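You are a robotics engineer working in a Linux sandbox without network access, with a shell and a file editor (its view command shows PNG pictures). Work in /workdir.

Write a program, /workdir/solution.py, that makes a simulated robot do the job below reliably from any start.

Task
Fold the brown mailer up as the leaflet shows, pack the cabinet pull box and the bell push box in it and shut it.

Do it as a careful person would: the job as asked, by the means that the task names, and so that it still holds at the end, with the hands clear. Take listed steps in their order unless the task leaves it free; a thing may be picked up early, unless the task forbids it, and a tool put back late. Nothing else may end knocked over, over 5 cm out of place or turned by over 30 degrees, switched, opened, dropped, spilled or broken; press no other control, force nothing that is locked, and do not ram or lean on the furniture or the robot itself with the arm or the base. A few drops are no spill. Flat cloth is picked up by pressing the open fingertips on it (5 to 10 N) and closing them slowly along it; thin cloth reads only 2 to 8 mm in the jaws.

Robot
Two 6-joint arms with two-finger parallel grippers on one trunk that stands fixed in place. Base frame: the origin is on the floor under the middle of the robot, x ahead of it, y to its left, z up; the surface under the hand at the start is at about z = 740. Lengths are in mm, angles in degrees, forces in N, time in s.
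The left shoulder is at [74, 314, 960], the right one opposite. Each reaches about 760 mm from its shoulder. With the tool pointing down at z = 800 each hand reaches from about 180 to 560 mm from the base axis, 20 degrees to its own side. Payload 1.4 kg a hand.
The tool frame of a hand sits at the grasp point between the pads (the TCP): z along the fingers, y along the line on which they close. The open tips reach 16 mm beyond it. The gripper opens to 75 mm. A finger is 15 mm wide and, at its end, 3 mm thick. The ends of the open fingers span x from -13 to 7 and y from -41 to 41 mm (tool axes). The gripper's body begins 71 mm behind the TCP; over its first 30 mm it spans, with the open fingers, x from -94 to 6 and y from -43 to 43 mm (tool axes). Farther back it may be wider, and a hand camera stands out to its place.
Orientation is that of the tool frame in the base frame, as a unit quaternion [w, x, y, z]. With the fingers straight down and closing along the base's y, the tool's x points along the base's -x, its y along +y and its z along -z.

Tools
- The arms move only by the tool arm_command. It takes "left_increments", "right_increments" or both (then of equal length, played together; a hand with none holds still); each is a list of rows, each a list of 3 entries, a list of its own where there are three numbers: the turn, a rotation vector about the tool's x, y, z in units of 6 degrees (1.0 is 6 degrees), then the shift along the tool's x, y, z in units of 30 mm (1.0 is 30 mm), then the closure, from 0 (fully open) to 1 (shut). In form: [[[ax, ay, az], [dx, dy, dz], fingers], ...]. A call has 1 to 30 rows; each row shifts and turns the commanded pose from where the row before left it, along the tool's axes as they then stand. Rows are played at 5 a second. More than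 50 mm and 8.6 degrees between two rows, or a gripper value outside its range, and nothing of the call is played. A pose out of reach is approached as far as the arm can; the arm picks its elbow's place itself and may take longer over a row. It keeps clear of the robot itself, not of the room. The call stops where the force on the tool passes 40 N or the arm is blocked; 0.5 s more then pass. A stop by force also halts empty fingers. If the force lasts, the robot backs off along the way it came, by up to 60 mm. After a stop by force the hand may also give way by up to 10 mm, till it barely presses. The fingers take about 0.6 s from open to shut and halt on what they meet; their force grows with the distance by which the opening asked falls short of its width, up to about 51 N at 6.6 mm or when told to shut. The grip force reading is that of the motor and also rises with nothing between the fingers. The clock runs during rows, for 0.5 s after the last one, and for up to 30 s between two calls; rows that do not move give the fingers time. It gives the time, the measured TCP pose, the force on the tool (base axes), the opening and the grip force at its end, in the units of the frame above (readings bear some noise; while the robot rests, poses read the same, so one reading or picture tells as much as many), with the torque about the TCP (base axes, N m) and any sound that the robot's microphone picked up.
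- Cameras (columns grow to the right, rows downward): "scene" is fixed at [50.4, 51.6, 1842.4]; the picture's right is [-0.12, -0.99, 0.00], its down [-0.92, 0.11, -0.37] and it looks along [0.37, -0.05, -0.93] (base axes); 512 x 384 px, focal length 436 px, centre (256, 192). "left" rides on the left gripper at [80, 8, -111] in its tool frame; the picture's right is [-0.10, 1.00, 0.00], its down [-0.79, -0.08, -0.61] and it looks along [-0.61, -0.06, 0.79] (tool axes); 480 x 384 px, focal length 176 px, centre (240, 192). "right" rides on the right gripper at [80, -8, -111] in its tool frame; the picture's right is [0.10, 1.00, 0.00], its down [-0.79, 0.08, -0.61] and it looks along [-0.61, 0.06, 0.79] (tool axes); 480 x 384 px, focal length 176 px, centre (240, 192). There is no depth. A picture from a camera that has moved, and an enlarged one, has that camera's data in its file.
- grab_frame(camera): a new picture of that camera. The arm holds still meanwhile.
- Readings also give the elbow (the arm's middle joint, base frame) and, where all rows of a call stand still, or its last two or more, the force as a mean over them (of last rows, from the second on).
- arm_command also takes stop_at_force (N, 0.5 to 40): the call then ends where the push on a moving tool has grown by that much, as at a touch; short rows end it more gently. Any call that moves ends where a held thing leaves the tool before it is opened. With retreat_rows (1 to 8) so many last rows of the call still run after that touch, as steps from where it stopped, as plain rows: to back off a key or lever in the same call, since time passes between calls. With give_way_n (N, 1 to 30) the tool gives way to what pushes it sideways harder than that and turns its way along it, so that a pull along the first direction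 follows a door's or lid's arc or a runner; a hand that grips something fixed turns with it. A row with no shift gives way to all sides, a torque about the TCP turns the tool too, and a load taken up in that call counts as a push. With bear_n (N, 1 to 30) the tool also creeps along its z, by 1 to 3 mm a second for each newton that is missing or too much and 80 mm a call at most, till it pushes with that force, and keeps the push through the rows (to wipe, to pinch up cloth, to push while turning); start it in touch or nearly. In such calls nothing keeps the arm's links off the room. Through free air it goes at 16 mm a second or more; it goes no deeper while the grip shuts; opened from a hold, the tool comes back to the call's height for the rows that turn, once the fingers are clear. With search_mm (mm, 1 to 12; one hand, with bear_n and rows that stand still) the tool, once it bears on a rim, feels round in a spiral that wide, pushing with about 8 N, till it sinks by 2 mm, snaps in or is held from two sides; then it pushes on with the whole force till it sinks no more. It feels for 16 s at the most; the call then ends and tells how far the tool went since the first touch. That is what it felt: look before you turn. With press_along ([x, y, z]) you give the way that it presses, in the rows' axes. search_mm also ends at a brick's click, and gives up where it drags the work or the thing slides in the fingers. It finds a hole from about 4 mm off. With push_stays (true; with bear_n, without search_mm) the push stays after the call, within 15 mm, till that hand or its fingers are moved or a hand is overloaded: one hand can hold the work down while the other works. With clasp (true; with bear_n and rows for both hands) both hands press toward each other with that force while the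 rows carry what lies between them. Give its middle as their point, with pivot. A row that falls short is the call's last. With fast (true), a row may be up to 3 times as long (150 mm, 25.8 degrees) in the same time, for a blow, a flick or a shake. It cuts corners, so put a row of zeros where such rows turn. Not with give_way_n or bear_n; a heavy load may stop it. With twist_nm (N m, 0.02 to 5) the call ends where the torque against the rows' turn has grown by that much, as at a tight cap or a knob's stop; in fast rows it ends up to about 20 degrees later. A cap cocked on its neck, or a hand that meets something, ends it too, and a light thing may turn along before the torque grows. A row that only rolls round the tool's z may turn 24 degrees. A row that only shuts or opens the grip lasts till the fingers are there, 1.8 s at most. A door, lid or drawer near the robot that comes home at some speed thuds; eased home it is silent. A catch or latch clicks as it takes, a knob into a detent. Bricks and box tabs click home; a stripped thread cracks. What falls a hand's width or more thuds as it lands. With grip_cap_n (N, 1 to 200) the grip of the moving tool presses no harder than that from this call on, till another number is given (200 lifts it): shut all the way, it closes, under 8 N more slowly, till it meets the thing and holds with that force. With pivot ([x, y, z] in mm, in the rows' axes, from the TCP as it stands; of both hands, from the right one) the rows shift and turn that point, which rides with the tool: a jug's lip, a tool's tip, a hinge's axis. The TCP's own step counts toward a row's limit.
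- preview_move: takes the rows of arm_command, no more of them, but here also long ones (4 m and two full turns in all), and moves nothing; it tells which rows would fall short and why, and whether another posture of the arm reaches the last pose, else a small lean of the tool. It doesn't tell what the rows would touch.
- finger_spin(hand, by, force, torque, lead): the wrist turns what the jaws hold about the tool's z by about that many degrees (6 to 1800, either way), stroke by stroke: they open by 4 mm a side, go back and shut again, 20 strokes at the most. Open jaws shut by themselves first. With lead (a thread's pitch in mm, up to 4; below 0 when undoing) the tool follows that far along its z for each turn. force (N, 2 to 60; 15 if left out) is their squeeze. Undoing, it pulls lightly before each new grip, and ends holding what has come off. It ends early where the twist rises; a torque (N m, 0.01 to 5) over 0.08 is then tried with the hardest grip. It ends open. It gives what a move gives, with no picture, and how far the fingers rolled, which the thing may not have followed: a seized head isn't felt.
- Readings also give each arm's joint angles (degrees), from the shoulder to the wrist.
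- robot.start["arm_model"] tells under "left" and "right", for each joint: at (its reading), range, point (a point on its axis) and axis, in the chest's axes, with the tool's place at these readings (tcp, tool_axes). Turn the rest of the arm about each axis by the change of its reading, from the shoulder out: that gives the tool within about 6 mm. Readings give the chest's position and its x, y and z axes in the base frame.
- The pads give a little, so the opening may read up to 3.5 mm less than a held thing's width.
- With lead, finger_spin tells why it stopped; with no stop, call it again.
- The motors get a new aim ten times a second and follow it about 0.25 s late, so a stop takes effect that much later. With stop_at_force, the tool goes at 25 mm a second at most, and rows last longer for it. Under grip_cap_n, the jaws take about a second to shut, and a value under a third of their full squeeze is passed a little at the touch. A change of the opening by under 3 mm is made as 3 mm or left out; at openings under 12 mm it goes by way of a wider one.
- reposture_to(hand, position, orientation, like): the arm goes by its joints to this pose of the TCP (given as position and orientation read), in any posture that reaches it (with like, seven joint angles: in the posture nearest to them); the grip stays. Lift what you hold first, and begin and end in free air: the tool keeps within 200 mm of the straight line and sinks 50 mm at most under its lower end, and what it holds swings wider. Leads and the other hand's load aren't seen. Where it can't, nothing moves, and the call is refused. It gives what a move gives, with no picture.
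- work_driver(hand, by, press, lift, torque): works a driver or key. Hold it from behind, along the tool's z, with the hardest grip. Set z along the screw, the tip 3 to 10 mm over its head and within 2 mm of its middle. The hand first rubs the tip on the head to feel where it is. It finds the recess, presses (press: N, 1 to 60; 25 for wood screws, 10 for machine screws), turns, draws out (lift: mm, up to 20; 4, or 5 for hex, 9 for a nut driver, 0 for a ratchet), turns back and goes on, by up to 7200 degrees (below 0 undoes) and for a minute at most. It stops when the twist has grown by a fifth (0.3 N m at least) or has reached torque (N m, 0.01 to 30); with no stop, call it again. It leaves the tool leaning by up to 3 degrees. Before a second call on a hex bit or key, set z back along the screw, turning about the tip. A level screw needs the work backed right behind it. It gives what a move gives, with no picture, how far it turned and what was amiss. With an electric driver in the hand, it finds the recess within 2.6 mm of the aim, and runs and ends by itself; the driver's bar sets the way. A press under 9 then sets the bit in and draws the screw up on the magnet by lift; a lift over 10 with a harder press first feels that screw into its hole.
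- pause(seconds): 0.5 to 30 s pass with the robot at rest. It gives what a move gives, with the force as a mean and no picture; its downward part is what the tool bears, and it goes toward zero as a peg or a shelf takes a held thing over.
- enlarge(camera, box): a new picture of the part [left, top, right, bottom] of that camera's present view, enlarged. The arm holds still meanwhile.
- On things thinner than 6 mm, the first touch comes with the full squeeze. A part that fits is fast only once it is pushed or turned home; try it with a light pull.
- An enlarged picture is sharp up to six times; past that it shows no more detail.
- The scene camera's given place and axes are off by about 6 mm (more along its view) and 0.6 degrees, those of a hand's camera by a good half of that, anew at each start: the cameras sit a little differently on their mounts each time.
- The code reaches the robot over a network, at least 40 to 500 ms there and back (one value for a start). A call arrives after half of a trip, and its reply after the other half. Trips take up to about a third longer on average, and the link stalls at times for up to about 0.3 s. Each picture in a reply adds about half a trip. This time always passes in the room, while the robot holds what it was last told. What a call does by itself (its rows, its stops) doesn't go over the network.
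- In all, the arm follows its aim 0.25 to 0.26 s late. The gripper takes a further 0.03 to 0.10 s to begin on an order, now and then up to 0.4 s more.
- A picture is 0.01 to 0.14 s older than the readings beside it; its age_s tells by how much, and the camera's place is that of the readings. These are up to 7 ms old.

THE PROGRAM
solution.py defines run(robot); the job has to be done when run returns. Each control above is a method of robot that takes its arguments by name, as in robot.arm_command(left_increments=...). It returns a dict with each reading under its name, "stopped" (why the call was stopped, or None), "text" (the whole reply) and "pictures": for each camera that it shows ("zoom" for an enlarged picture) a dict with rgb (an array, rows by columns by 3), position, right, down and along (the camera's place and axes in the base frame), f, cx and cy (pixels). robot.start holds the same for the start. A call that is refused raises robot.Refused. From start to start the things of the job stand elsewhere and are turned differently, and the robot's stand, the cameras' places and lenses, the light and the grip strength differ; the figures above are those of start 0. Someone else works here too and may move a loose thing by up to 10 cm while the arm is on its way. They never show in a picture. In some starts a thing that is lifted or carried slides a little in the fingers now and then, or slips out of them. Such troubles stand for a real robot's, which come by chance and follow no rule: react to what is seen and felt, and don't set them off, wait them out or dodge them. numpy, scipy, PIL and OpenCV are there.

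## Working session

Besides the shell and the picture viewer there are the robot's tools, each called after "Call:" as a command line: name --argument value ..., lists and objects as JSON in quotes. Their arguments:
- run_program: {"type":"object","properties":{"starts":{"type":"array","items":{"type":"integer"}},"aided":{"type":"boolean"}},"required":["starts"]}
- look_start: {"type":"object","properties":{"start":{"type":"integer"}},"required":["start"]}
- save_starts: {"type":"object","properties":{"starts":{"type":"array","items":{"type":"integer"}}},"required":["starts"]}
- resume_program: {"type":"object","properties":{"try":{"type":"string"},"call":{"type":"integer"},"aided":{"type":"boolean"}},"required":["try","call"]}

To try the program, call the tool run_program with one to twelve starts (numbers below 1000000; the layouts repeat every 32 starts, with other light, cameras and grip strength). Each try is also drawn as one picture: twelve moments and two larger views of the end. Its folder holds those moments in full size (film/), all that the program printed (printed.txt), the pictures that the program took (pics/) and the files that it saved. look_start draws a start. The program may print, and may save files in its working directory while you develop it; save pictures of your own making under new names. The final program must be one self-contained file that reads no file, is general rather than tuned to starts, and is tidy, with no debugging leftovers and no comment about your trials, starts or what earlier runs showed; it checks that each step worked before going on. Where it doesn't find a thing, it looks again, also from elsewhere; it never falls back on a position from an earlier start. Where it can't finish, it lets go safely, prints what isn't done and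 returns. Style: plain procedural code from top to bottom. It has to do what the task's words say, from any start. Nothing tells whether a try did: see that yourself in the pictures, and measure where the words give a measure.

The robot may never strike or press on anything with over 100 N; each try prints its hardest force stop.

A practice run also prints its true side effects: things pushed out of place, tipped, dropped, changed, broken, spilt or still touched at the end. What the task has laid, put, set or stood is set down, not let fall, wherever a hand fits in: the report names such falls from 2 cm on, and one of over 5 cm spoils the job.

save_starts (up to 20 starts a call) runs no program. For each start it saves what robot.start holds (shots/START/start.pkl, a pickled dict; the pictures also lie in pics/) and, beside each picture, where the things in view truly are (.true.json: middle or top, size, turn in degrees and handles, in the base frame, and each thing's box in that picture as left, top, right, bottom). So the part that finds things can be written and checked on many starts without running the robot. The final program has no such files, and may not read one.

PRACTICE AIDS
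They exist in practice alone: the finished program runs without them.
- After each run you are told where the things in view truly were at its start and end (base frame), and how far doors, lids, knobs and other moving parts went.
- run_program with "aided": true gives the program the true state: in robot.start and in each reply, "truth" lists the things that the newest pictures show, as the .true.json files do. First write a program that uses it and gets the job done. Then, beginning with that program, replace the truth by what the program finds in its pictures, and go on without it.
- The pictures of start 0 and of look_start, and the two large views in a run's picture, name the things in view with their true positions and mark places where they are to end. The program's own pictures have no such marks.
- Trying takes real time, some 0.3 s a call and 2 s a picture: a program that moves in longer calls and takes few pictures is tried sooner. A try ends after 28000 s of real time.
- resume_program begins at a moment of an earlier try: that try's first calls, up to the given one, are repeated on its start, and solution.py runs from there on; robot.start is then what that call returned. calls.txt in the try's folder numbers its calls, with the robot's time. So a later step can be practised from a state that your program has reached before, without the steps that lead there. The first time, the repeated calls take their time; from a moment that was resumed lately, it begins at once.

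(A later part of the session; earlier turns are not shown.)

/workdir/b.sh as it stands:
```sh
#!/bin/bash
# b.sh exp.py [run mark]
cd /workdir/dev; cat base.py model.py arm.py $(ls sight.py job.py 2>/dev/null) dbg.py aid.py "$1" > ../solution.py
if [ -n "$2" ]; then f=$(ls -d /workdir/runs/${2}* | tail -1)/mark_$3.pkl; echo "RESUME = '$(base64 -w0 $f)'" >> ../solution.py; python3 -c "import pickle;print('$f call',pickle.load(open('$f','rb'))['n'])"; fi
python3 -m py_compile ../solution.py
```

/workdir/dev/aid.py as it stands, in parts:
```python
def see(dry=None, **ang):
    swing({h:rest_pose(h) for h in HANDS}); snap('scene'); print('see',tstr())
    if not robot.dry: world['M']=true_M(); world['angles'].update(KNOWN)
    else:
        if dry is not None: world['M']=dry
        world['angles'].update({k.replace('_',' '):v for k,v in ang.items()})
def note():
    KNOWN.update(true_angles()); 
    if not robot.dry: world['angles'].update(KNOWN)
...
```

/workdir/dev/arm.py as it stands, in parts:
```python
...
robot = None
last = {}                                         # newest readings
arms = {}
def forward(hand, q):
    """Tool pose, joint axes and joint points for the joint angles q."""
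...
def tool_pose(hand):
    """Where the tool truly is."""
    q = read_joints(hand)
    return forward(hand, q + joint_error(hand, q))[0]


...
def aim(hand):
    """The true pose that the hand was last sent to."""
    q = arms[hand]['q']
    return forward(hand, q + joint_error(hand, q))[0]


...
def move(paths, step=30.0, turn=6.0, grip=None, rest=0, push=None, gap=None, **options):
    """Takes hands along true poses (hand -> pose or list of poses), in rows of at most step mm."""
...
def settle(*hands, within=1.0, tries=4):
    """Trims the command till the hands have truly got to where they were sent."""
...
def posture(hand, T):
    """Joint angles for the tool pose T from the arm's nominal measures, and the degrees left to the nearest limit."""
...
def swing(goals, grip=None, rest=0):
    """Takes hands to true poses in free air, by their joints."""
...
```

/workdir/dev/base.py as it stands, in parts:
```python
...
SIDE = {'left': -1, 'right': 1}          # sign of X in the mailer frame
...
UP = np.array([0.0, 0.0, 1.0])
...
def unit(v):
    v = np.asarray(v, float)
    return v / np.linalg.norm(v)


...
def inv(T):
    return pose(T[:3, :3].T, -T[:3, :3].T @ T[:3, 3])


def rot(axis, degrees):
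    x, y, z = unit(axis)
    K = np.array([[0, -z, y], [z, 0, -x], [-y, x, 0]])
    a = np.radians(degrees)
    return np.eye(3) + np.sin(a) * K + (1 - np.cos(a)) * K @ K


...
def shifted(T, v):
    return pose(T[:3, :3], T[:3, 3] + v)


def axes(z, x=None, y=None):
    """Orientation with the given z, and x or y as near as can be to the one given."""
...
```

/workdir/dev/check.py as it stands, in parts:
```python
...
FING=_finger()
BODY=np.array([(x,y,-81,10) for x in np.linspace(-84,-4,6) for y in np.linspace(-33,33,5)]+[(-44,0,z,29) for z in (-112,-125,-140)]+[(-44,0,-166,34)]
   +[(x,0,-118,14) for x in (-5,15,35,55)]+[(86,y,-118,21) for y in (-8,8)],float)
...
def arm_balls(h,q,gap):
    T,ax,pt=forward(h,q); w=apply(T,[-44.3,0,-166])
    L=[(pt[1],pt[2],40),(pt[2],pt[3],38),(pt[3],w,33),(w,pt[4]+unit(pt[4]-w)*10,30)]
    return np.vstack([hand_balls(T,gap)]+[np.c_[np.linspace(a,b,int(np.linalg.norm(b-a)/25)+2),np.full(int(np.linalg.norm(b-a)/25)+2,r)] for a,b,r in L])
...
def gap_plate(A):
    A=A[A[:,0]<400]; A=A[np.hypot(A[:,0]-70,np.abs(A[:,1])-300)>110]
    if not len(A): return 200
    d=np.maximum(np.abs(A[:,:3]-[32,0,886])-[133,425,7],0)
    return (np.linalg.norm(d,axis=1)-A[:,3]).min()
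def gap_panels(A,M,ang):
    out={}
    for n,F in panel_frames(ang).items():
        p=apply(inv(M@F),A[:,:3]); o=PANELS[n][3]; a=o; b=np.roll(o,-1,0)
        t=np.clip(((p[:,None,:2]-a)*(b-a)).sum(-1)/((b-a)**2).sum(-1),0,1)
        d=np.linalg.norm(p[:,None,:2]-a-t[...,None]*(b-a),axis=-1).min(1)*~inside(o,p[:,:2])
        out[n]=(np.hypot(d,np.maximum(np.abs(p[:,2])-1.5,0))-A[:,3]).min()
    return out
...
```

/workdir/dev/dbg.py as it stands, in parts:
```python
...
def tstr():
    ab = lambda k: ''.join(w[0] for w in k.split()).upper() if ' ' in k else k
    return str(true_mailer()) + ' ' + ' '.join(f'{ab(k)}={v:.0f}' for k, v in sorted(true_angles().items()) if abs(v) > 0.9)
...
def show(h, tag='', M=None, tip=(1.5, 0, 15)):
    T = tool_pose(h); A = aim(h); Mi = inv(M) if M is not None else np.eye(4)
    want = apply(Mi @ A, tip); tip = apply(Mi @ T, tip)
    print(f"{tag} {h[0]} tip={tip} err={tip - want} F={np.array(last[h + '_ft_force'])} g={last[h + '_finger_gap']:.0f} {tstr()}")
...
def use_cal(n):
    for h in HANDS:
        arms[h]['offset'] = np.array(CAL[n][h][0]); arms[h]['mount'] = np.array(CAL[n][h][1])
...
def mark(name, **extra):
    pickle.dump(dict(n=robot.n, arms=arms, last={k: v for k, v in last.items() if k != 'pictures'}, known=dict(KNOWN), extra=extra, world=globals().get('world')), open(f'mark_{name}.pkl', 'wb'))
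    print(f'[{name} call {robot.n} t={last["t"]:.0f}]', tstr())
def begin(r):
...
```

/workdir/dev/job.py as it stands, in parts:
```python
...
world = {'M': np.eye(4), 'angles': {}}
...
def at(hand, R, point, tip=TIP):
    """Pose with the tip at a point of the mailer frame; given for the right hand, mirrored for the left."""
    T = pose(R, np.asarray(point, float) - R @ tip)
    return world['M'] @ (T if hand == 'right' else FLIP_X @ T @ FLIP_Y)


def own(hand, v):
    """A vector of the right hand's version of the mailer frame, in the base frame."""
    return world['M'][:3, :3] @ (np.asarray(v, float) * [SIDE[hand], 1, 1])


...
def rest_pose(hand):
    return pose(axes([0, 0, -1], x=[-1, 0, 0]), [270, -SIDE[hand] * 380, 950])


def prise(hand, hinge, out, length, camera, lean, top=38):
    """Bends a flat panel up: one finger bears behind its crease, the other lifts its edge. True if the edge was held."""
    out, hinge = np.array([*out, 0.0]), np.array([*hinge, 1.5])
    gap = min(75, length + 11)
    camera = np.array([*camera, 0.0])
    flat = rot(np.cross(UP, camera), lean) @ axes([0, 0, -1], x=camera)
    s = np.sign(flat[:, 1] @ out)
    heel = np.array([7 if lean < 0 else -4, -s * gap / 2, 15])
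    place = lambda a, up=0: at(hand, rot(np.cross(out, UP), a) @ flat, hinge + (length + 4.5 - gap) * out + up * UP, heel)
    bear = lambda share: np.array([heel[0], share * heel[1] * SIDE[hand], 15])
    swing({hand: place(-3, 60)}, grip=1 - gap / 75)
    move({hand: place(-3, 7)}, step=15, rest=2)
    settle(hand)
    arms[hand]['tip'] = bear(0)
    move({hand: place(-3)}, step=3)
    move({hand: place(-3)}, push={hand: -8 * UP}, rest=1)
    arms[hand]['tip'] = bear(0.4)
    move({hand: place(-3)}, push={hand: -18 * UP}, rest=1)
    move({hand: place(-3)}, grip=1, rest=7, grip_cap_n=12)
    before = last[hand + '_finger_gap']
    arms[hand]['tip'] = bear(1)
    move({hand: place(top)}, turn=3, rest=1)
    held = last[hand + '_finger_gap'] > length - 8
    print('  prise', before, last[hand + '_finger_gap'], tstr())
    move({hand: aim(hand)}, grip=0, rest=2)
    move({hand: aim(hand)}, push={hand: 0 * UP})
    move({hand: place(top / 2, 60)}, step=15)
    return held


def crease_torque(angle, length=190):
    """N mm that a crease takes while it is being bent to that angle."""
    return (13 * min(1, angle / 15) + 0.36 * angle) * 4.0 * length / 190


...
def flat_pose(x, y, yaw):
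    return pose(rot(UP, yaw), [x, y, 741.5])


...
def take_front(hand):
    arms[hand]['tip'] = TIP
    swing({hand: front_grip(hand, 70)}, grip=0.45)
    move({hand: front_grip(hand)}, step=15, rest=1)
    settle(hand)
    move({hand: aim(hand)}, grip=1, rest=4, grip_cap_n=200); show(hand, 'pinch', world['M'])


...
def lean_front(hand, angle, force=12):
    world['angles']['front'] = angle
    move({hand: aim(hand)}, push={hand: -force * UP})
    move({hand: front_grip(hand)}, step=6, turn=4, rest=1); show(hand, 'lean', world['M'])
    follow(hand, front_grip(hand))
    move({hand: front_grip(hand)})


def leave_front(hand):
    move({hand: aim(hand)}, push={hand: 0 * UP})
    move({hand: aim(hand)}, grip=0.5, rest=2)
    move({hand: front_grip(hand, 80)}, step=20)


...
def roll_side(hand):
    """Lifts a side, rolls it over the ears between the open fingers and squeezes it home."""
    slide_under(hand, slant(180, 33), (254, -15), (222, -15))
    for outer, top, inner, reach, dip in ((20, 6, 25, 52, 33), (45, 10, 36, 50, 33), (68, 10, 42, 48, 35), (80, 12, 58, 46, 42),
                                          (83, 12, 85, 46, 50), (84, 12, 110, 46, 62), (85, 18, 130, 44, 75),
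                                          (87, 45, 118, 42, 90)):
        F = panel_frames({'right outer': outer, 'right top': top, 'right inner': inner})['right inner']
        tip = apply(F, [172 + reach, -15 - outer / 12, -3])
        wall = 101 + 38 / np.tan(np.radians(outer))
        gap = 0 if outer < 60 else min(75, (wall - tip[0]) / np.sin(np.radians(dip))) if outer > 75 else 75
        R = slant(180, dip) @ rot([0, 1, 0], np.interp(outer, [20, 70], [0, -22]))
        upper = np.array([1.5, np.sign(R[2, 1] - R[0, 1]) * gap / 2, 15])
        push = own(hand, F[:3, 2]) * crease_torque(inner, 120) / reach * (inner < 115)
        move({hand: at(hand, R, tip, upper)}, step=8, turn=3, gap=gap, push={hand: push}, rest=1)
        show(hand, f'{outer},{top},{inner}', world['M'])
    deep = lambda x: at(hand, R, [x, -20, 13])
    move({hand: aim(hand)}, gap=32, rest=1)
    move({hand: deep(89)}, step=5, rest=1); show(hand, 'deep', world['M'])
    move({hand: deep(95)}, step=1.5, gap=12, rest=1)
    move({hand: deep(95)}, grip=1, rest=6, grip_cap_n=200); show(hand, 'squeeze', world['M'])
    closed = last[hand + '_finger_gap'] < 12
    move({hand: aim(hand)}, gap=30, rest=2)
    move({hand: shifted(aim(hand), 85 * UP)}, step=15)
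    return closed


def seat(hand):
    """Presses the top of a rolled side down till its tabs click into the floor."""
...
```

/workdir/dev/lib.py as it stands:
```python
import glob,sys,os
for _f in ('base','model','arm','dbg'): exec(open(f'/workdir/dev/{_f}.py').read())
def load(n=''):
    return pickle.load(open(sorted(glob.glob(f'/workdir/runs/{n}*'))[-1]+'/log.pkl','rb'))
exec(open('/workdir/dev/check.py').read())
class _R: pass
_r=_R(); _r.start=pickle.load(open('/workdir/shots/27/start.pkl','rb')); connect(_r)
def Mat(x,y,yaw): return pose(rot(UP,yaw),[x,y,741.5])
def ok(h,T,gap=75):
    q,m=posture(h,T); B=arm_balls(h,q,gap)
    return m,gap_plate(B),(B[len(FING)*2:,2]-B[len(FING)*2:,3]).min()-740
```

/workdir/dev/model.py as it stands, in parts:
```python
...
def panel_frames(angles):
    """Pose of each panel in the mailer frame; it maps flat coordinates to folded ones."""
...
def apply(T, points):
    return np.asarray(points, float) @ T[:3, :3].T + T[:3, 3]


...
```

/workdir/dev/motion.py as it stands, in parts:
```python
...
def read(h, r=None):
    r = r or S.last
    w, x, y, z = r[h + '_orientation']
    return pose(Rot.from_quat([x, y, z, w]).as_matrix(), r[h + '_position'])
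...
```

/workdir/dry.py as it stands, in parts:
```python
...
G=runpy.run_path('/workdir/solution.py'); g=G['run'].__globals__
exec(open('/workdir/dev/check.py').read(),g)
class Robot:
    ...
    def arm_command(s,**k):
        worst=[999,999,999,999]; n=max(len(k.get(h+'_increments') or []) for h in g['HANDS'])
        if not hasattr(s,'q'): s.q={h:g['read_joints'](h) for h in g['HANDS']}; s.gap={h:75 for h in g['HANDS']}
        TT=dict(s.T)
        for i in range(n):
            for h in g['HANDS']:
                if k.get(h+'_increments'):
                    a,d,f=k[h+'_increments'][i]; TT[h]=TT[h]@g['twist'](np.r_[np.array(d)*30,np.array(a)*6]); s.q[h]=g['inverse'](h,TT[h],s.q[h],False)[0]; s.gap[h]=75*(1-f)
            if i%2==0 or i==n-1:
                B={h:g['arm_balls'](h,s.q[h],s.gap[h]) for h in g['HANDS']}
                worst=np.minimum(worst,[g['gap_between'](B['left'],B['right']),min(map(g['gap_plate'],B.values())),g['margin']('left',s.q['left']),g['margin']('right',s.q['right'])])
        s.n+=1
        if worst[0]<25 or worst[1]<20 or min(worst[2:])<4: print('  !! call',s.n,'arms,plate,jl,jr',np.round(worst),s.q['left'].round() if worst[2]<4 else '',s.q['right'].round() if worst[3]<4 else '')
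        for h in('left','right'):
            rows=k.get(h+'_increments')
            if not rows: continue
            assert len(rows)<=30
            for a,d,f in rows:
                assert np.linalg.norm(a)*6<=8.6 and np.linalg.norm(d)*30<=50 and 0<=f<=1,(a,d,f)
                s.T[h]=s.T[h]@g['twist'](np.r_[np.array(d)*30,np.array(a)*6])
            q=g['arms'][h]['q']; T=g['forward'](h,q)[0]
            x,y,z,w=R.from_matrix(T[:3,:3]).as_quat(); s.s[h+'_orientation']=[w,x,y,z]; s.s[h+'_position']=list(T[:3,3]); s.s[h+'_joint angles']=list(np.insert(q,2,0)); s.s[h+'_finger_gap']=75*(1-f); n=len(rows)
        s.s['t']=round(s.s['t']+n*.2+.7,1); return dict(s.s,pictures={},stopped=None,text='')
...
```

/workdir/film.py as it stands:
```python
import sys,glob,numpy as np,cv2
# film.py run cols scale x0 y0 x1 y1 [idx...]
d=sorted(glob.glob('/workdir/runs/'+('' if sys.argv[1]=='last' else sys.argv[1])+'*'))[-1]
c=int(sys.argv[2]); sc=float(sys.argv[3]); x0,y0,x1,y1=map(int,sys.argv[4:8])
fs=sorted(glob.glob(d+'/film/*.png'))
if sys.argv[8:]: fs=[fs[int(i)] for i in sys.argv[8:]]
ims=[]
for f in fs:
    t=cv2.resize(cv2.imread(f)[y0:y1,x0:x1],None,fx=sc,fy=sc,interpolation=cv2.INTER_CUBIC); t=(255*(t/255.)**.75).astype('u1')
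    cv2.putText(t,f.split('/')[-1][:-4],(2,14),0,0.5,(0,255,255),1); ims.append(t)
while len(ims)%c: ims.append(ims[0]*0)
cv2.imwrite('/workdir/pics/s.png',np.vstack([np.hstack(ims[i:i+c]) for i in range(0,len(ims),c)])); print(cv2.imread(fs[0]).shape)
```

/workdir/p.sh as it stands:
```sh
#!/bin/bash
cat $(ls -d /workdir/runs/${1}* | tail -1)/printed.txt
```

View /workdir/pics/s.png

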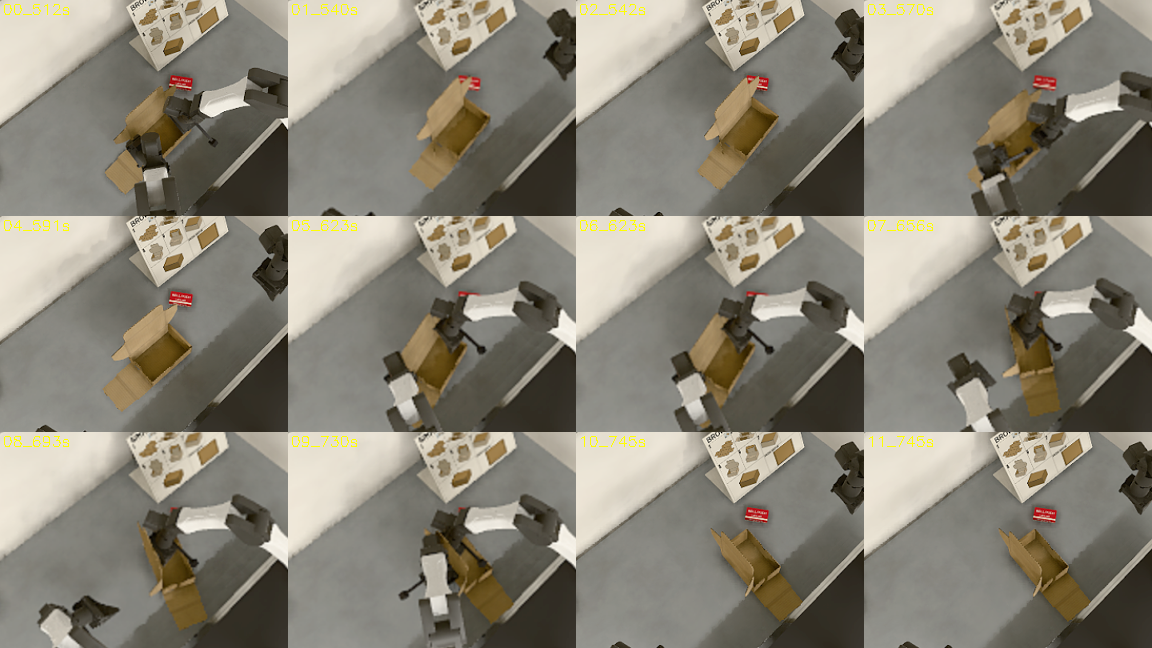

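```bash
cd /workdir; python3 - <<'E'
s=open('dry.py').read()
s=s.replace("        s.n+=1\n","        s.n+=1\n        hit={k:round(v) for k,v in hit.items() if v<3}\n        if hit: print('  !! call',s.n,'panels',hit)\n")
s=s.replace("        TT=dict(s.T)\n","        TT=dict(s.T); hit={}\n")
s=s.replace("                worst=np.minimum(","""                for h in g['HANDS']:
                    if k.get(h+'_increments'):
                        q=g['arms'][h]; A=g['arm_balls'](h,s.q[h]-q['lean']+g['joint_error'](h,s.q[h]),s.gap[h]); A=A[A[:,3]>0]
                        for nm,v in g['gap_panels'](A,g['world']['M'],g['world']['angles']).items(): hit[h[0]+':'+nm]=min(v,hit.get(h[0]+':'+nm,99))
                worst=np.minimum(""")
open('dry.py','w').write(s)
E
cat > dev/e20.py <<'E'
def run(r):
    S=begin(r); use_cal(27); C=flat_pose(435,10,-90); note()
    h='left'
    for k in range(3):
        if prise(h,(172,0),(1,0),63.8,(0,-1),18,45) or robot.dry: break
    note(); see(); mark('prised')
    take_front('right'); lean_front('right',89,15)
    print(roll_side(h)); mark('rolled'); print(seat(h)); swing({h:rest_pose(h)}); leave_front('right'); see(); mark('sides')
E
./b.sh e20.py 038 ear; python3 dry.py 27 | grep -E '!!|dry|reach|Error'
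```

```text
/workdir/runs/038_start27/mark_ear.pkl call 331
  !! call 7 panels {'l:left front ear': -2, 'l:left back ear': 2}
  !! call 8 panels {'l:left front ear': -2, 'l:left back ear': 2}
  !! call 9 panels {'l:left front ear': -10, 'l:left back ear': -8}
  !! call 35 arms,plate,jl,jr [ 18. 115.  24.  55.]  
  !! call 36 arms,plate,jl,jr [ 19. 128.  27.  55.]  
  !! call 37 arms,plate,jl,jr [ 14. 127.  30.  55.]  
  !! call 38 arms,plate,jl,jr [  9. 123.  31.  55.]  
  !! call 39 arms,plate,jl,jr [  9. 118.  32.  55.]  
  !! call 40 arms,plate,jl,jr [  8. 124.  30.  55.]  
  !! call 41 arms,plate,jl,jr [ 19. 132.  20.  55.]  
dry ok, t= 685.6
```

Call:
resume_program --try "038_start27" --call 331 --aided true

```text
start 27: the program ran to its end; ended at 754 s after 96 calls; force stops 0; side effects: none; picture: runs/039_start27/film.png
truly, at the start (base frame, mm): brown mailer middle [400.0, 18.0, 741.0], turned -85.0 degrees; cabinet pull box middle [483.0, 303.0, 750.0], turned 154.0 degrees; brown mailer inside top [404.0, 18.0, 743.0], turned -85.0 degrees; bell push box middle [556.0, -218.0, 750.0], turned -144.0 degrees; brown mailer left inner wall middle [384.0, 223.0, 741.0], turned to 0.0 degrees (shut 90.0, open 0.0); brown mailer right inner wall middle [417.0, -186.0, 741.0], turned to 0.0 degrees (shut 90.0, open 0.0); brown mailer left wall top middle [387.0, 186.0, 741.0], turned to 0.0 degrees (shut 90.0, open 0.0); brown mailer right wall top middle [414.0, -150.0, 741.0], turned to 0.0 degrees (shut 90.0, open 0.0); leaflet middle [755.0, -404.0, 873.0], turned -91.0 degrees; brown mailer left outer wall middle [390.0, 150.0, 741.0], turned to 0.0 degrees (shut 90.0, open 0.0); brown mailer right front ear middle [317.0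, -112.0, 741.0], turned to -0.0 degrees (shut 90.0, open 0.0)
truly, at the end (base frame, mm): brown mailer middle [448.0, -3.0, 741.0], turned -95.0 degrees; cabinet pull box middle [403.0, 520.0, 750.0], turned -180.0 degrees; brown mailer inside top [451.0, -3.0, 743.0], turned -95.0 degrees; bell push box middle [558.0, -218.0, 750.0], turned -144.0 degrees; brown mailer left wall top middle [459.0, 137.0, 797.0], turned to 27.5 degrees (shut 90.0, open 0.0); brown mailer left inner wall middle [457.0, 107.0, 812.0], turned to 80.1 degrees (shut 90.0, open 0.0); brown mailer right wall top middle [440.0, -98.0, 809.0], turned to 89.0 degrees (shut 90.0, open 0.0); brown mailer right lid wing middle [506.0, -120.0, 869.0], turned to -0.7 degrees (shut 90.0, open 0.0); brown mailer left front ear middle [421.0, 95.0, 774.0], turned to 89.3 degrees (shut 90.0, open 0.0); brown mailer left outer wall middle [457.0, 116.0, 768.0], turned to 51.6 degrees (shut 90.0, open 0.0); brown mailer right outer wall middle [439.0, -101.0, 775.0], turned to 89.6 degrees (shut 90.0, open 0.0); brown mailer right inner wall middle [440.0, -94.0, 776.0], turned to 90.4 degrees (shut 90.0, open 0.0); brown mailer left lid wing middle [527.0, 103.0, 869.0], turned to -6.9 degrees (shut 90.0, open 0.0); brown mailer left back ear middle [490.0, 89.0, 775.0], turned to 89.4 degrees (shut 90.0, open 0.0); brown mailer front wall middle [386.0, 2.0, 775.0], turned to 89.0 degrees (shut 90.0, open 0.0); brown mailer tuck flap middle [520.0, -9.0, 958.0], turned to -0.9 degrees (shut 90.0, open 0.0)
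truly, parts that move: brown mailer left inner wall turns from 90 (shut) to 0 (open) degrees: 0 at the start, 0 to 137.9 on the way, 80.1 at the end; brown mailer right inner wall turns from 90 (shut) to 0 (open) degrees: 0 at the start, 0 to 90.4 on the way, 90.4 at the end; brown mailer left wall top turns from 90 (shut) to 0 (open) degrees: 0 at the start, -1.7 to 56.6 on the way, 27.5 at the end; brown mailer right wall top turns from 90 (shut) to 0 (open) degrees: 0 at the start, 0 to 89.1 on the way, 89 at the end; brown mailer left outer wall turns from 90 (shut) to 0 (open) degrees: 0 at the start, 0 to 90.5 on the way, 51.6 at the end; brown mailer right front ear turns from 90 (shut) to 0 (open) degrees: -0 at the start, -0 to -0 on the way, -0 at the end; brown mailer right outer wall turns from 90 (shut) to 0 (open) degrees: 89.6 at the start, 89.6 to 89.6 on the way, 89.6 at the end; brown mailer right lid wing turns from 90 (shut) to 0 (open) degrees: -0.8 at the start, -0.8 to -0.7 on the way, -0.7 at the end
90 RT=89
deep l tip=[-83.6 -18.5  19.1] err=[5.4 1.5 6.1] F=[-5.5  3.8  3.7] g=32 448,-3,742,-95,0 back=88 front=89 LBE=90 LFE=90 LI=138 LO=90 LT=16 LW=-7 lid=-1 RI=90 RO=90 RT=89
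squeeze l tip=[-96.2 -16.7  17. ] err=[-1.2  3.3  4. ] F=[ 3.  -3.4  0.9] g=8 448,-3,742,-95,0 back=88 front=89 LBE=90 LFE=90 LI=123 LO=90 LT=57 LW=-7 RI=90 RO=90 RT=89
True
[rolled call 407 t=730] 448,0,743,-95,1 back=88 front=89 LBE=89 LFE=89 LI=80 LO=52 LT=28 LW=-7 lid=-1 RI=90 RO=90 RT=89
  >> the left forearm leant on something, up to 6 N
  >> left hand out of reach, approached as far as the arm can: row 1 (row 1: the arm would meet the other arm; short by 5.0 mm and 1.0 degrees)
  >> the left forearm leant on something, up to 6 N
  >> relax it found no way there; nothing moved
over l tip=[-93.2  -1.3  89.1] err=[0. 0. 0.] F=[-2.4  3.5  5.2] g=45 447,-3,741,-95,0 back=88 front=89 LBE=89 LFE=89 LI=80 LO=52 LT=28 LW=-7 lid=-1 RI=90 RO=90 RT=89
  >> left hand out of reach, approached as far as the arm can: row 1 (row 1: the arm would meet the other arm; short by 12.0 mm and 1.0 degrees)
  >> the left forearm leant on something, up to 6 N
  >> relax it found no way there; nothing moved
  >> left hand out of reach, approached as far as the arm can: row 1 (row 1: the arm would meet the other arm; short by 28.0 mm and 3.0 degrees)
  >> the left forearm leant on something, up to 6 N
  >> relax it found no way there; nothing moved
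seat l tip=[-93.1  -1.1  89. ] err=[0. 0. 0.] F=[-3.1  3.5  5.4] g=45 447,-3,741,-95,0 back=88 front=89 LBE=89 LFE=89 LI=80 LO=52 LT=28 LW=-7 lid=-1 RI=90 RO=90 RT=89
  >> left hand out of reach, approached as far as the arm can: row 1 (row 1: the arm would meet the other arm; short by 27.0 mm and 3.0 degrees)
  >> the left forearm leant on something, up to 6 N
  >> relax it found no way there; nothing moved
seat l tip=[-92.8  -0.9  88.8] err=[0. 0. 0.] F=[-2.8  3.8  5.6] g=45 447,-3,741,-95,0 back=88 front=89 LBE=89 LFE=89 LI=80 LO=52 LT=28 LW=-7 lid=-1 RI=90 RO=90 RT=89
  >> left hand out of reach, approached as far as the arm can: row 1 (row 1: the arm would meet the other arm; short by 31.0 mm and 4.0 degrees)
  >> the left forearm leant on something, up to 6 N
  >> relax it found no way there; nothing moved
  >> the left forearm leant on something, up to 6 N
False
see 448,-3,741,-95,0 front=89 LBE=89 LFE=89 LI=80 LO=52 LT=28 LW=-7 RI=90 RO=90 RT=89
[sides call 427 t=754] 448,-3,741,-95,0 front=89 LBE=89 LFE=89 LI=80 LO=52 LT=28 LW=-7 RI=90 RO=90 RT=89
```

```bash
cd /workdir; ./p.sh | head -22 | cut -c1-200; python3 film.py last 4 1.2 180 120 420 300
```

```text
  >> the left forearm leant on something, up to 20 N
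  >> stopped in row 13 (left hand): the arm was blocked (forearm on something outside); the commanded pose is now the measured one
  prise 70.3 30.2 442,-10,741,-95,0 back=88 front=88 LBE=98 LFE=93 LW=-7 RI=90 RT=89
  prise 51.5 0.0 448,-1,742,-94,0 back=88 front=88 LBE=100 LFE=94 LW=-7 lid=-2 RI=90 RO=90 RT=89
  prise 59.6 58.5 447,0,742,-94,0 back=88 front=88 LBE=107 LFE=93 LI=45 LW=-7 lid=-2 RI=90 RT=89
see 448,-2,741,-95,0 front=88 LBE=99 LFE=93 LI=16 LT=-1 LW=-7 RI=90 RO=90 RT=89
[prised call 375 t=676] 448,-2,741,-95,0 front=88 LBE=99 LFE=93 LI=16 LT=-1 LW=-7 RI=90 RO=90 RT=89
pinch r tip=[ 54.9 -62.9  42.1] err=[-0.1 -0.   0.1] F=[-2.1 -0.5 -0.6] g=2 448,-2,742,-95,0 back=88 front=88 LBE=99 LFE=93 LW=-7 lid=-1 RI=90 RO=90 RT=89
lean r tip=[ 56.4 -63.4  39.7] err=[ 1.4 -1.1 -2.3] F=[-4.4 -2.4 16.9] g=2 448,-2,742,-95,0 back=88 front=89 LBE=99 LFE=93 LW=-7 lid=-1 RI=90 RO=90 RT=89
under l tip=[-224.1  -17.5    0.1] err=[-2.1 -2.5 -0.9] F=[ 6.1  5.2 -0.8] g=0 448,-2,742,-95,0 back=88 front=89 LBE=99 LFE=93 LI=16 LT=-1 lid=-1 RI=90 RO=90 RT=89
20,6,25 l tip=[-199.9  -20.2   57.7] err=[ 2.4 -3.6 -6.7] F=[ 6.3  3.3 -3.7] g=0 448,-2,742,-95,0 back=88 front=89 LBE=99 LFE=93 LI=28 LO=18 LT=6 LW=-7 RI=90 RO=90 RT=89
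45,10,36 l tip=[-149.4  -23.3  101.1] err=[ 2.2 -4.6 -1.9] F=[ 4.9  3.1 -2.6] g=0 448,-2,742,-95,0 back=88 front=89 LBE=99 LFE=93 LI=36 LO=46 LT=10 LW=-7 RI=90 RO=90 RT=89
68,10,42 l tip=[-118.9  -31.6   81.8] err=[  5.9 -10.9   0.7] F=[ 3.9  1.3 -1.4] g=75 448,-2,742,-95,0 back=88 front=89 LBE=99 LFE=93 LI=36 LO=73 LT=9 LW=-7 RI=90 RO=90 RT=89
80,12,58 l tip=[-84.2 -30.3  78.6] err=[ 5.3 -8.7  0.5] F=[ 4.2  1.3 -0.3] g=55 448,-2,742,-95,0 back=88 front=89 LBE=99 LFE=93 LI=40 LO=90 LT=11 LW=-7 lid=-1 RI=90 RO=90 RT=89
83,12,85 l tip=[-79.3 -29.4  60.5] err=[ 3.4 -7.5  3.5] F=[-4.5  2.2  5.5] g=59 448,-2,741,-95,0 back=88 front=89 LBE=99 LFE=94 LI=65 LO=90 LT=15 LW=-7 lid=-1 RI=90 RO=90 RT=89
84,12,110 l tip=[-86.  -29.5  39.5] err=[-2.6 -7.5 -4.9] F=[-4.6  2.7  3.8] g=50 448,-2,742,-95,0 back=88 front=89 LBE=99 LFE=93 LI=111 LO=90 LT=14 LW=-7 lid=-1 RI=90 RO=90 RT=89
85,18,130 l tip=[-86.2 -26.7  36.5] err=[ 2.7 -4.6  0.5] F=[-4.6  2.7  2.3] g=30 448,-3,742,-95,0 back=88 front=89 LBE=91 LFE=91 LI=133 LO=89 LT=12 LW=-7 lid=-1 RI=90 RO=90 RT=89
  >> stopped in row 7 (left hand): the held thing left the tool; the commanded pose is now the measured one
87,45,118 l tip=[-89.3 -25.7  35.3] err=[-0.  -0.   0.2] F=[-0.3  0.2  0.3] g=22 448,-3,741,-95,0 back=88 front=89 LBE=90 LFE=90 LI=136 LO=90 LT=21 LW=-7 lid=-1 RI=90 RO=90 RT=89
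deep l tip=[-83.6 -18.5  19.1] err=[5.4 1.5 6.1] F=[-5.5  3.8  3.7] g=32 448,-3,742,-95,0 back=88 front=89 LBE=90 LFE=90 LI=138 LO=90 LT=16 LW=-7 lid=-1 RI=90 RO=90 RT=89
squeeze l tip=[-96.2 -16.7  17. ] err=[-1.2  3.3  4. ] F=[ 3.  -3.4  0.9] g=8 448,-3,742,-95,0 back=88 front=89 LBE=90 LFE=90 LI=123 LO=90 LT=57 LW=-7 RI=90 RO=90 RT=89
True
(400, 640, 3)
```

View /workdir/pics/s.png

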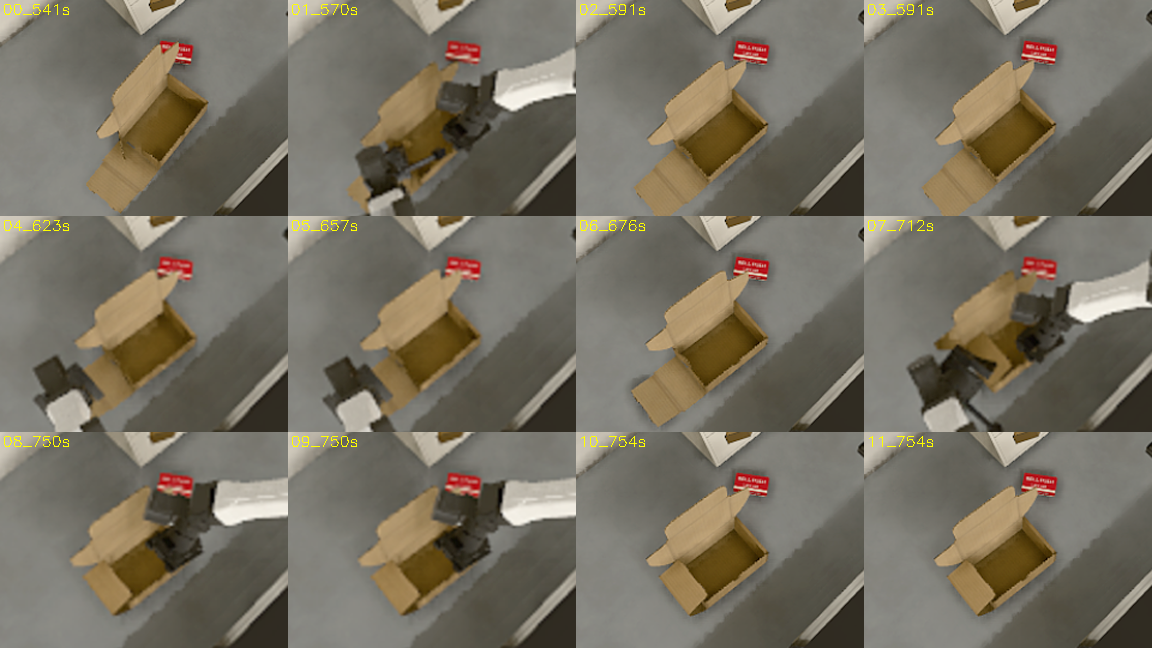

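```bash
cd /workdir
cat > t.py <<'E'
exec(open('/workdir/dev/lib.py').read()); exec(open('/workdir/dev/job.py').read())
world['M']=Mat(437,8,-91)
hand='left'
for b in (65,88):
 for lean in (18,28,36):
  out=np.array([1,0,0.]); camera=np.array([0,-1,0.]); gap=75
  flat = rot(np.cross(UP, camera), lean) @ axes([0, 0, -1], x=camera)
  s = np.sign(flat[:, 1] @ out); heel = np.array([7 if lean < 0 else -4, -s * gap / 2, 15]); o=[]
  for a in (0,15,25,35,45):
    T=at(hand, rot(np.cross(out, UP), a) @ flat, [165,0,1.5], heel); q,m=posture(hand,T); B=arm_balls(hand,q,75); n=len(FING)*2
    g=gap_panels(B[n:n+len(BODY)],world['M'],{'front':88,'back':b,'left back ear':95,'left front ear':93}); g2=gap_panels(B[n+len(BODY):],world['M'],{'front':88,'back':b,'left back ear':95,'left front ear':93})
    o.append((int(m),int(gap_plate(B)),int(min(g['left wing'],g['lid'])),int(min(g2['left wing'],g2['lid'])),int(min(g['front'],g['left front ear'],g['left back ear']))))
  print(b,lean,o)
T,ax,pt=forward('left',q); print(apply(inv(T),pt).round()); print((ax@T[:3,:3]).round(2))
E
python3 t.py; python3 film.py 039 2 2.5 180 150 400 300 4 7
```

```text
65 18 [(61, 132, 59, 93, 70), (65, 130, 50, 84, 47), (58, 129, 47, 80, 32), (49, 126, 43, 74, 16), (39, 113, 38, 66, 1)]
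65 28 [(49, 125, 79, 123, 67), (55, 122, 72, 116, 45), (55, 121, 69, 113, 31), (45, 120, 64, 107, 16), (36, 121, 59, 98, 0)]
65 36 [(40, 127, 96, 147, 64), (46, 122, 89, 140, 44), (50, 120, 85, 137, 31), (43, 119, 81, 131, 16), (34, 119, 75, 123, 1)]
88 18 [(61, 132, 20, 44, 70), (65, 130, 7, 23, 47), (58, 129, 7, 12, 32), (49, 126, 6, 10, 16), (39, 113, 6, 11, 1)]
88 28 [(49, 125, 36, 67, 67), (55, 122, 28, 52, 45), (55, 121, 28, 45, 31), (45, 120, 27, 43, 16), (36, 121, 27, 43, 0)]
88 36 [(40, 127, 51, 88, 64), (46, 122, 45, 77, 44), (50, 120, 45, 72, 31), (43, 119, 45, 70, 16), (34, 119, 44, 70, 1)]
[[ 282.  172. -242.]
 [ 247.  193. -262.]
 [   7.  261. -347.]
 [ -56.   58. -210.]
 [ -83.   -8. -166.]
 [ -44.   -0. -131.]]
[[ 0.4 -0.7  0.6]
 [-0.1  0.6  0.8]
 [-0.1  0.6  0.8]
 [-0.1  0.6  0.8]
 [-1.  -0.2  0. ]
 [ 0.  -0.  -1. ]]
(400, 640, 3)
```

View /workdir/pics/s.png

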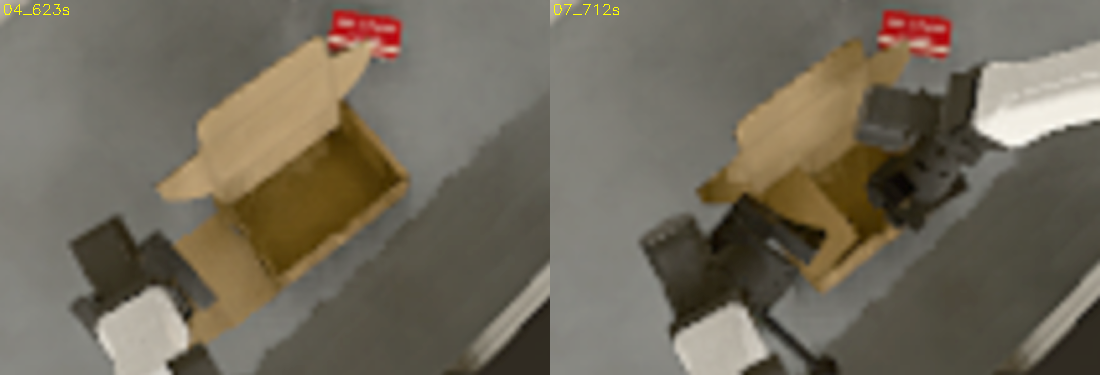

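```bash
cd /workdir; python3 - <<'E'
s=open('dev/check.py').read()
s=s.replace("(w,pt[4]+unit(pt[4]-w)*10,30)","(w,w+unit(pt[4]-w)*68,35)")
open('dev/check.py','w').write(s)
s=open('dev/job.py').read()
a=s.index("def prise("); b=s.index("def crease_torque")
s=s[:a]+'''def prise(hand, hinge, out, length, camera, lean, top=42):
    """Bends a flat panel up: one finger finds its edge and lifts it while the other bears behind its crease."""
    out, camera = np.array([*out, 0.0]), np.array([*camera, 0.0])
    edge = np.array([*hinge, -1.5]) + length * out
    gap = min(75, length + 6)
    flat = rot(np.cross(UP, camera), lean) @ axes([0, 0, -1], x=camera)
    toe = np.array([7 if lean < 0 else -4, np.sign(flat[:, 1] @ out) * gap / 2, 15])
    tilted = lambda a: rot(np.cross(out, UP), a) @ flat
    by_toe = lambda a, off=0, up=0: at(hand, tilted(a), edge + off * out + up * UP, toe)
    by_heel = lambda a, up=0: at(hand, tilted(a), edge - gap * out + (3 + up) * UP, toe * [1, -1, 1])
    bear = lambda share: toe * [1, share * SIDE[hand], 1]
    swing({hand: by_toe(-9, 7, 60)}, grip=1 - gap / 75)
    move({hand: by_toe(-9, 7, 6)}, step=15, rest=2)
    settle(hand)
    arms[hand]['tip'] = bear(1)
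    move({hand: by_toe(-9, 7)}, step=3, push={hand: -2.5 * UP}, rest=1)
    move({hand: by_toe(-9, -4)}, step=3, push={hand: own(hand, -2 * out) - 2.5 * UP}, rest=2)
    show(hand, 'edge', world['M'], bear(1))
    pushed = (apply(tool_pose(hand), bear(1)) - apply(by_toe(-9), bear(1))) @ own(hand, out)
    world['M'] = shifted(world['M'], min(pushed, 0) * own(hand, out))
    move({hand: by_toe(-2.3)}, turn=3, push={hand: -5 * UP})
    arms[hand]['tip'] = bear(-0.4)
    move({hand: by_heel(-2.3)}, push={hand: -18 * UP}, rest=1)
    move({hand: aim(hand)}, grip=1, rest=5, grip_cap_n=12)
    before = last[hand + '_finger_gap']
    arms[hand]['tip'] = bear(-1)
    move({hand: by_heel(top)}, turn=3, rest=1)
    held = last[hand + '_finger_gap'] > length - 8
    print('  prise', before, last[hand + '_finger_gap'], tstr())
    move({hand: aim(hand)}, grip=0, rest=2)
    move({hand: aim(hand)}, push={hand: 0 * UP})
    move({hand: by_heel(top / 2, 60)}, step=15)
    return held


'''+s[b:]
a=s.index("    for outer, top, inner, reach, dip in"); b=s.index("        F = panel_frames({'right outer'")
s=s[:a]+'''    for outer, top, inner, reach, dip in ((20, 22, 5, 52, 33), (45, 32, 8, 50, 33), (68, 38, 10, 48, 35), (80, 56, 12, 46, 42),
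                                          (83, 80, 16, 46, 50), (84, 92, 30, 46, 62), (85, 95, 53, 44, 75), (87, 95, 68, 42, 90)):
'''+s[b:]
s=s.replace("crease_torque(inner, 120) / reach * (inner < 115)","crease_torque(top + inner, 120) / reach * (inner < 40)")
open('dev/job.py','w').write(s)
E
cat > dev/e20.py <<'E'
def run(r):
    S=begin(r); use_cal(27); C=flat_pose(435,10,-90); note()
    h='left'
    for k in range(3):
        if prise(h,(165.2,0),(1,0),70.6,(0,-1),30) or robot.dry: break
        see()
    note(); see(); mark('prised')
    take_front('right'); lean_front('right',89,15)
    print(roll_side(h)); mark('rolled'); swing({h:rest_pose(h)}); leave_front('right'); see(); print(seat(h));  see(); mark('sides')
E
./b.sh e20.py 038 ear; python3 dry.py 27 | grep -E '!!|dry|reach|Error'
```

```text
/workdir/runs/038_start27/mark_ear.pkl call 331
  !! call 8 panels {'l:left front ear': -2}
  !! call 9 panels {'l:left front ear': -2}
  !! call 10 panels {'l:front': -4, 'l:left front ear': -10}
  !! call 31 arms,plate,jl,jr [ 24. 111.  69.  56.]  
dry ok, t= 689.8
```

Call:
resume_program --try "038_start27" --call 331 --aided true

```text
start 27: the program ran to its end; ended at 775 s after 105 calls; force stops 1, the hardest at 40 N; side effects: none; picture: runs/040_start27/film.png
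truly, at the start (base frame, mm): brown mailer middle [400.0, 18.0, 741.0], turned -85.0 degrees; cabinet pull box middle [483.0, 303.0, 750.0], turned 154.0 degrees; brown mailer inside top [404.0, 18.0, 743.0], turned -85.0 degrees; bell push box middle [556.0, -218.0, 750.0], turned -144.0 degrees; brown mailer left inner wall middle [384.0, 223.0, 741.0], turned to 0.0 degrees (shut 90.0, open 0.0); brown mailer right inner wall middle [417.0, -186.0, 741.0], turned to 0.0 degrees (shut 90.0, open 0.0); brown mailer left wall top middle [387.0, 186.0, 741.0], turned to 0.0 degrees (shut 90.0, open 0.0); brown mailer right wall top middle [414.0, -150.0, 741.0], turned to 0.0 degrees (shut 90.0, open 0.0); leaflet middle [755.0, -404.0, 873.0], turned -91.0 degrees; brown mailer left outer wall middle [390.0, 150.0, 741.0], turned to 0.0 degrees (shut 90.0, open 0.0); brown mailer right front ear middle [317.0, -112.0, 741.0], turned to -0.0 degrees (shut 90.0, open 0.0)
truly, at the end (base frame, mm): brown mailer middle [457.0, -1.0, 741.0], turned -92.0 degrees; cabinet pull box middle [403.0, 520.0, 750.0], turned -180.0 degrees; brown mailer inside top [461.0, -1.0, 743.0], turned -92.0 degrees; bell push box middle [558.0, -218.0, 750.0], turned -144.0 degrees; brown mailer left inner wall middle [464.0, 187.0, 772.0], turned to 60.3 degrees (shut 90.0, open 0.0); brown mailer left wall top middle [463.0, 168.0, 742.0], turned to 1.2 degrees (shut 90.0, open 0.0); brown mailer right wall top middle [453.0, -96.0, 809.0], turned to 89.0 degrees (shut 90.0, open 0.0); brown mailer left front ear middle [426.0, 95.0, 774.0], turned to 90.9 degrees (shut 90.0, open 0.0); brown mailer right lid wing middle [513.0, -115.0, 869.0], turned to -0.7 degrees (shut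 90.0, open 0.0); brown mailer left outer wall middle [462.0, 131.0, 742.0], turned to 0.7 degrees (shut 90.0, open 0.0); brown mailer left lid wing middle [523.0, 109.0, 869.0], turned to -3.9 degrees (shut 90.0, open 0.0); brown mailer right outer wall middle [453.0, -99.0, 775.0], turned to 89.6 degrees (shut 90.0, open 0.0); brown mailer right inner wall middle [453.0, -92.0, 776.0], turned to 90.4 degrees (shut 90.0, open 0.0); brown mailer left back ear middle [494.0, 89.0, 773.0], turned to 98.6 degrees (shut 90.0, open 0.0); brown mailer front wall middle [395.0, 2.0, 775.0], turned to 89.1 degrees (shut 90.0, open 0.0)
truly, parts that move: brown mailer left inner wall turns from 90 (shut) to 0 (open) degrees: 0 at the start, 0 to 121.4 on the way, 60.3 at the end; brown mailer right inner wall turns from 90 (shut) to 0 (open) degrees: 0 at the start, 0 to 90.4 on the way, 90.4 at the end; brown mailer left wall top turns from 90 (shut) to 0 (open) degrees: 0 at the start, -0.1 to 7.9 on the way, 1.2 at the end; brown mailer right wall top turns from 90 (shut) to 0 (open) degrees: 0 at the start, 0 to 89.1 on the way, 89 at the end; brown mailer left outer wall turns from 90 (shut) to 0 (open) degrees: 0 at the start, 0 to 1.1 on the way, 0.7 at the end; brown mailer right front ear turns from 90 (shut) to 0 (open) degrees: -0 at the start, -0 to -0 on the way, -0 at the end; brown mailer left front ear turns from 90 (shut) to 0 (open) degrees: 92.7 at the start, 90.9 to 134.5 on the way, 90.9 at the end; brown mailer left lid wing turns from 90 (shut) to 0 (open) degrees: -3.9 at the start, -3.9 to -3.9 on the way, -3.9 at the end
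8 -3.1] g=60 455,0,742,-92,0 back=91 front=89 LBE=99 LFE=93 LI=60 LT=1 LW=-4 RI=90 RO=90 RT=89
83,80,16 l tip=[-83.  -29.9  44.2] err=[-3.2 -8.  -6.3] F=[-5.3  1.2  2.7] g=66 455,0,742,-92,0 back=91 front=89 LBE=99 LFE=93 LI=60 LT=1 LW=-4 RI=90 RO=90 RT=89
84,92,30 l tip=[-92.  -32.   27.2] err=[-11.6 -10.   -9.4] F=[-5.5  3.1  1. ] g=57 455,0,742,-92,0 back=91 front=89 LBE=99 LFE=93 LI=60 LT=1 LW=-4 RI=90 RO=90 RT=89
85,95,53 l tip=[-84.5 -21.2  33.5] err=[1.9 0.9 4.9] F=[-5.2  3.2  1.2] g=38 455,0,742,-92,0 back=91 front=89 LBE=99 LFE=93 LI=60 LT=1 LW=-4 RI=90 RO=90 RT=89
87,95,68 l tip=[-88.3 -21.7  33.3] err=[2.  0.6 5.1] F=[-3.9  3.9  1.3] g=25 455,0,742,-92,0 back=91 front=89 LBE=99 LFE=93 LI=60 LT=1 LW=-4 RI=90 RO=90 RT=89
deep l tip=[-87.2 -19.4  18.8] err=[1.8 0.6 5.8] F=[-3.9  3.6  1.6] g=32 455,0,742,-92,0 back=91 front=89 LBE=99 LFE=93 LI=60 LT=1 LW=-4 RI=90 RO=90 RT=89
squeeze l tip=[-95.1 -21.5  14.8] err=[-0.1 -1.5  1.8] F=[ 2.8 -1.7 -0.5] g=2 455,0,742,-92,0 back=91 front=89 LBE=99 LFE=91 LI=60 LT=1 LW=-4 RI=90 RO=90 RT=89
True
[rolled call 415 t=740] 455,0,742,-92,0 back=91 front=89 LBE=99 LFE=91 LI=60 LT=1 LW=-4 RI=90 RO=90 RT=89
see 455,0,741,-92,0 front=89 LBE=99 LFE=91 LI=60 LT=1 LW=-4 RI=90 RO=90 RT=89
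  >> the left forearm leant on something, up to 6 N
  >> the left forearm leant on something, up to 9 N
  >> the left forearm leant on something, up to 10 N
  >> the left forearm leant on something, up to 10 N
over l tip=[-87.6   3.4  87.3] err=[ 7.4 11.4  9.3] F=[ 1.1 -0.9  5.6] g=45 456,-1,742,-92,0 back=91 front=89 LBE=99 LFE=91 LI=60 LT=1 LW=-4 RI=90 RT=89
  >> the left forearm leant on something, up to 11 N
  >> the left forearm leant on something, up to 14 N
seat l tip=[-73.2  16.5  78.1] err=[21.8 24.5  9.1] F=[-0.2  0.2  7.3] g=45 456,-1,744,-92,2 back=91 front=89 LBE=99 LFE=91 LI=60 LT=1 LW=-4 RI=90 RT=89
  >> the left forearm leant on something, up to 19 N
  >> stopped in row 5 (left hand): the arm was blocked (forearm on something outside); the commanded pose is now the measured one
seat l tip=[-62.   32.6  76.2] err=[-0.3  1.3  0.9] F=[-2.2  1.9 -0.8] g=45 457,0,746,-92,4 back=91 flap=1 front=89 LBE=99 LFE=91 LI=60 LO=1 LT=1 LW=-4 RI=90 RT=89
  >> the left forearm leant on something, up to 9 N
  >> the left forearm leant on something, up to 9 N
False
see 457,-1,741,-92,0 front=89 LBE=99 LFE=91 LI=60 LT=1 LW=-4 RI=90 RO=90 RT=89
[sides call 436 t=775] 457,-1,741,-92,0 front=89 LBE=99 LFE=91 LI=60 LT=1 LW=-4 RI=90 RO=90 RT=89
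```

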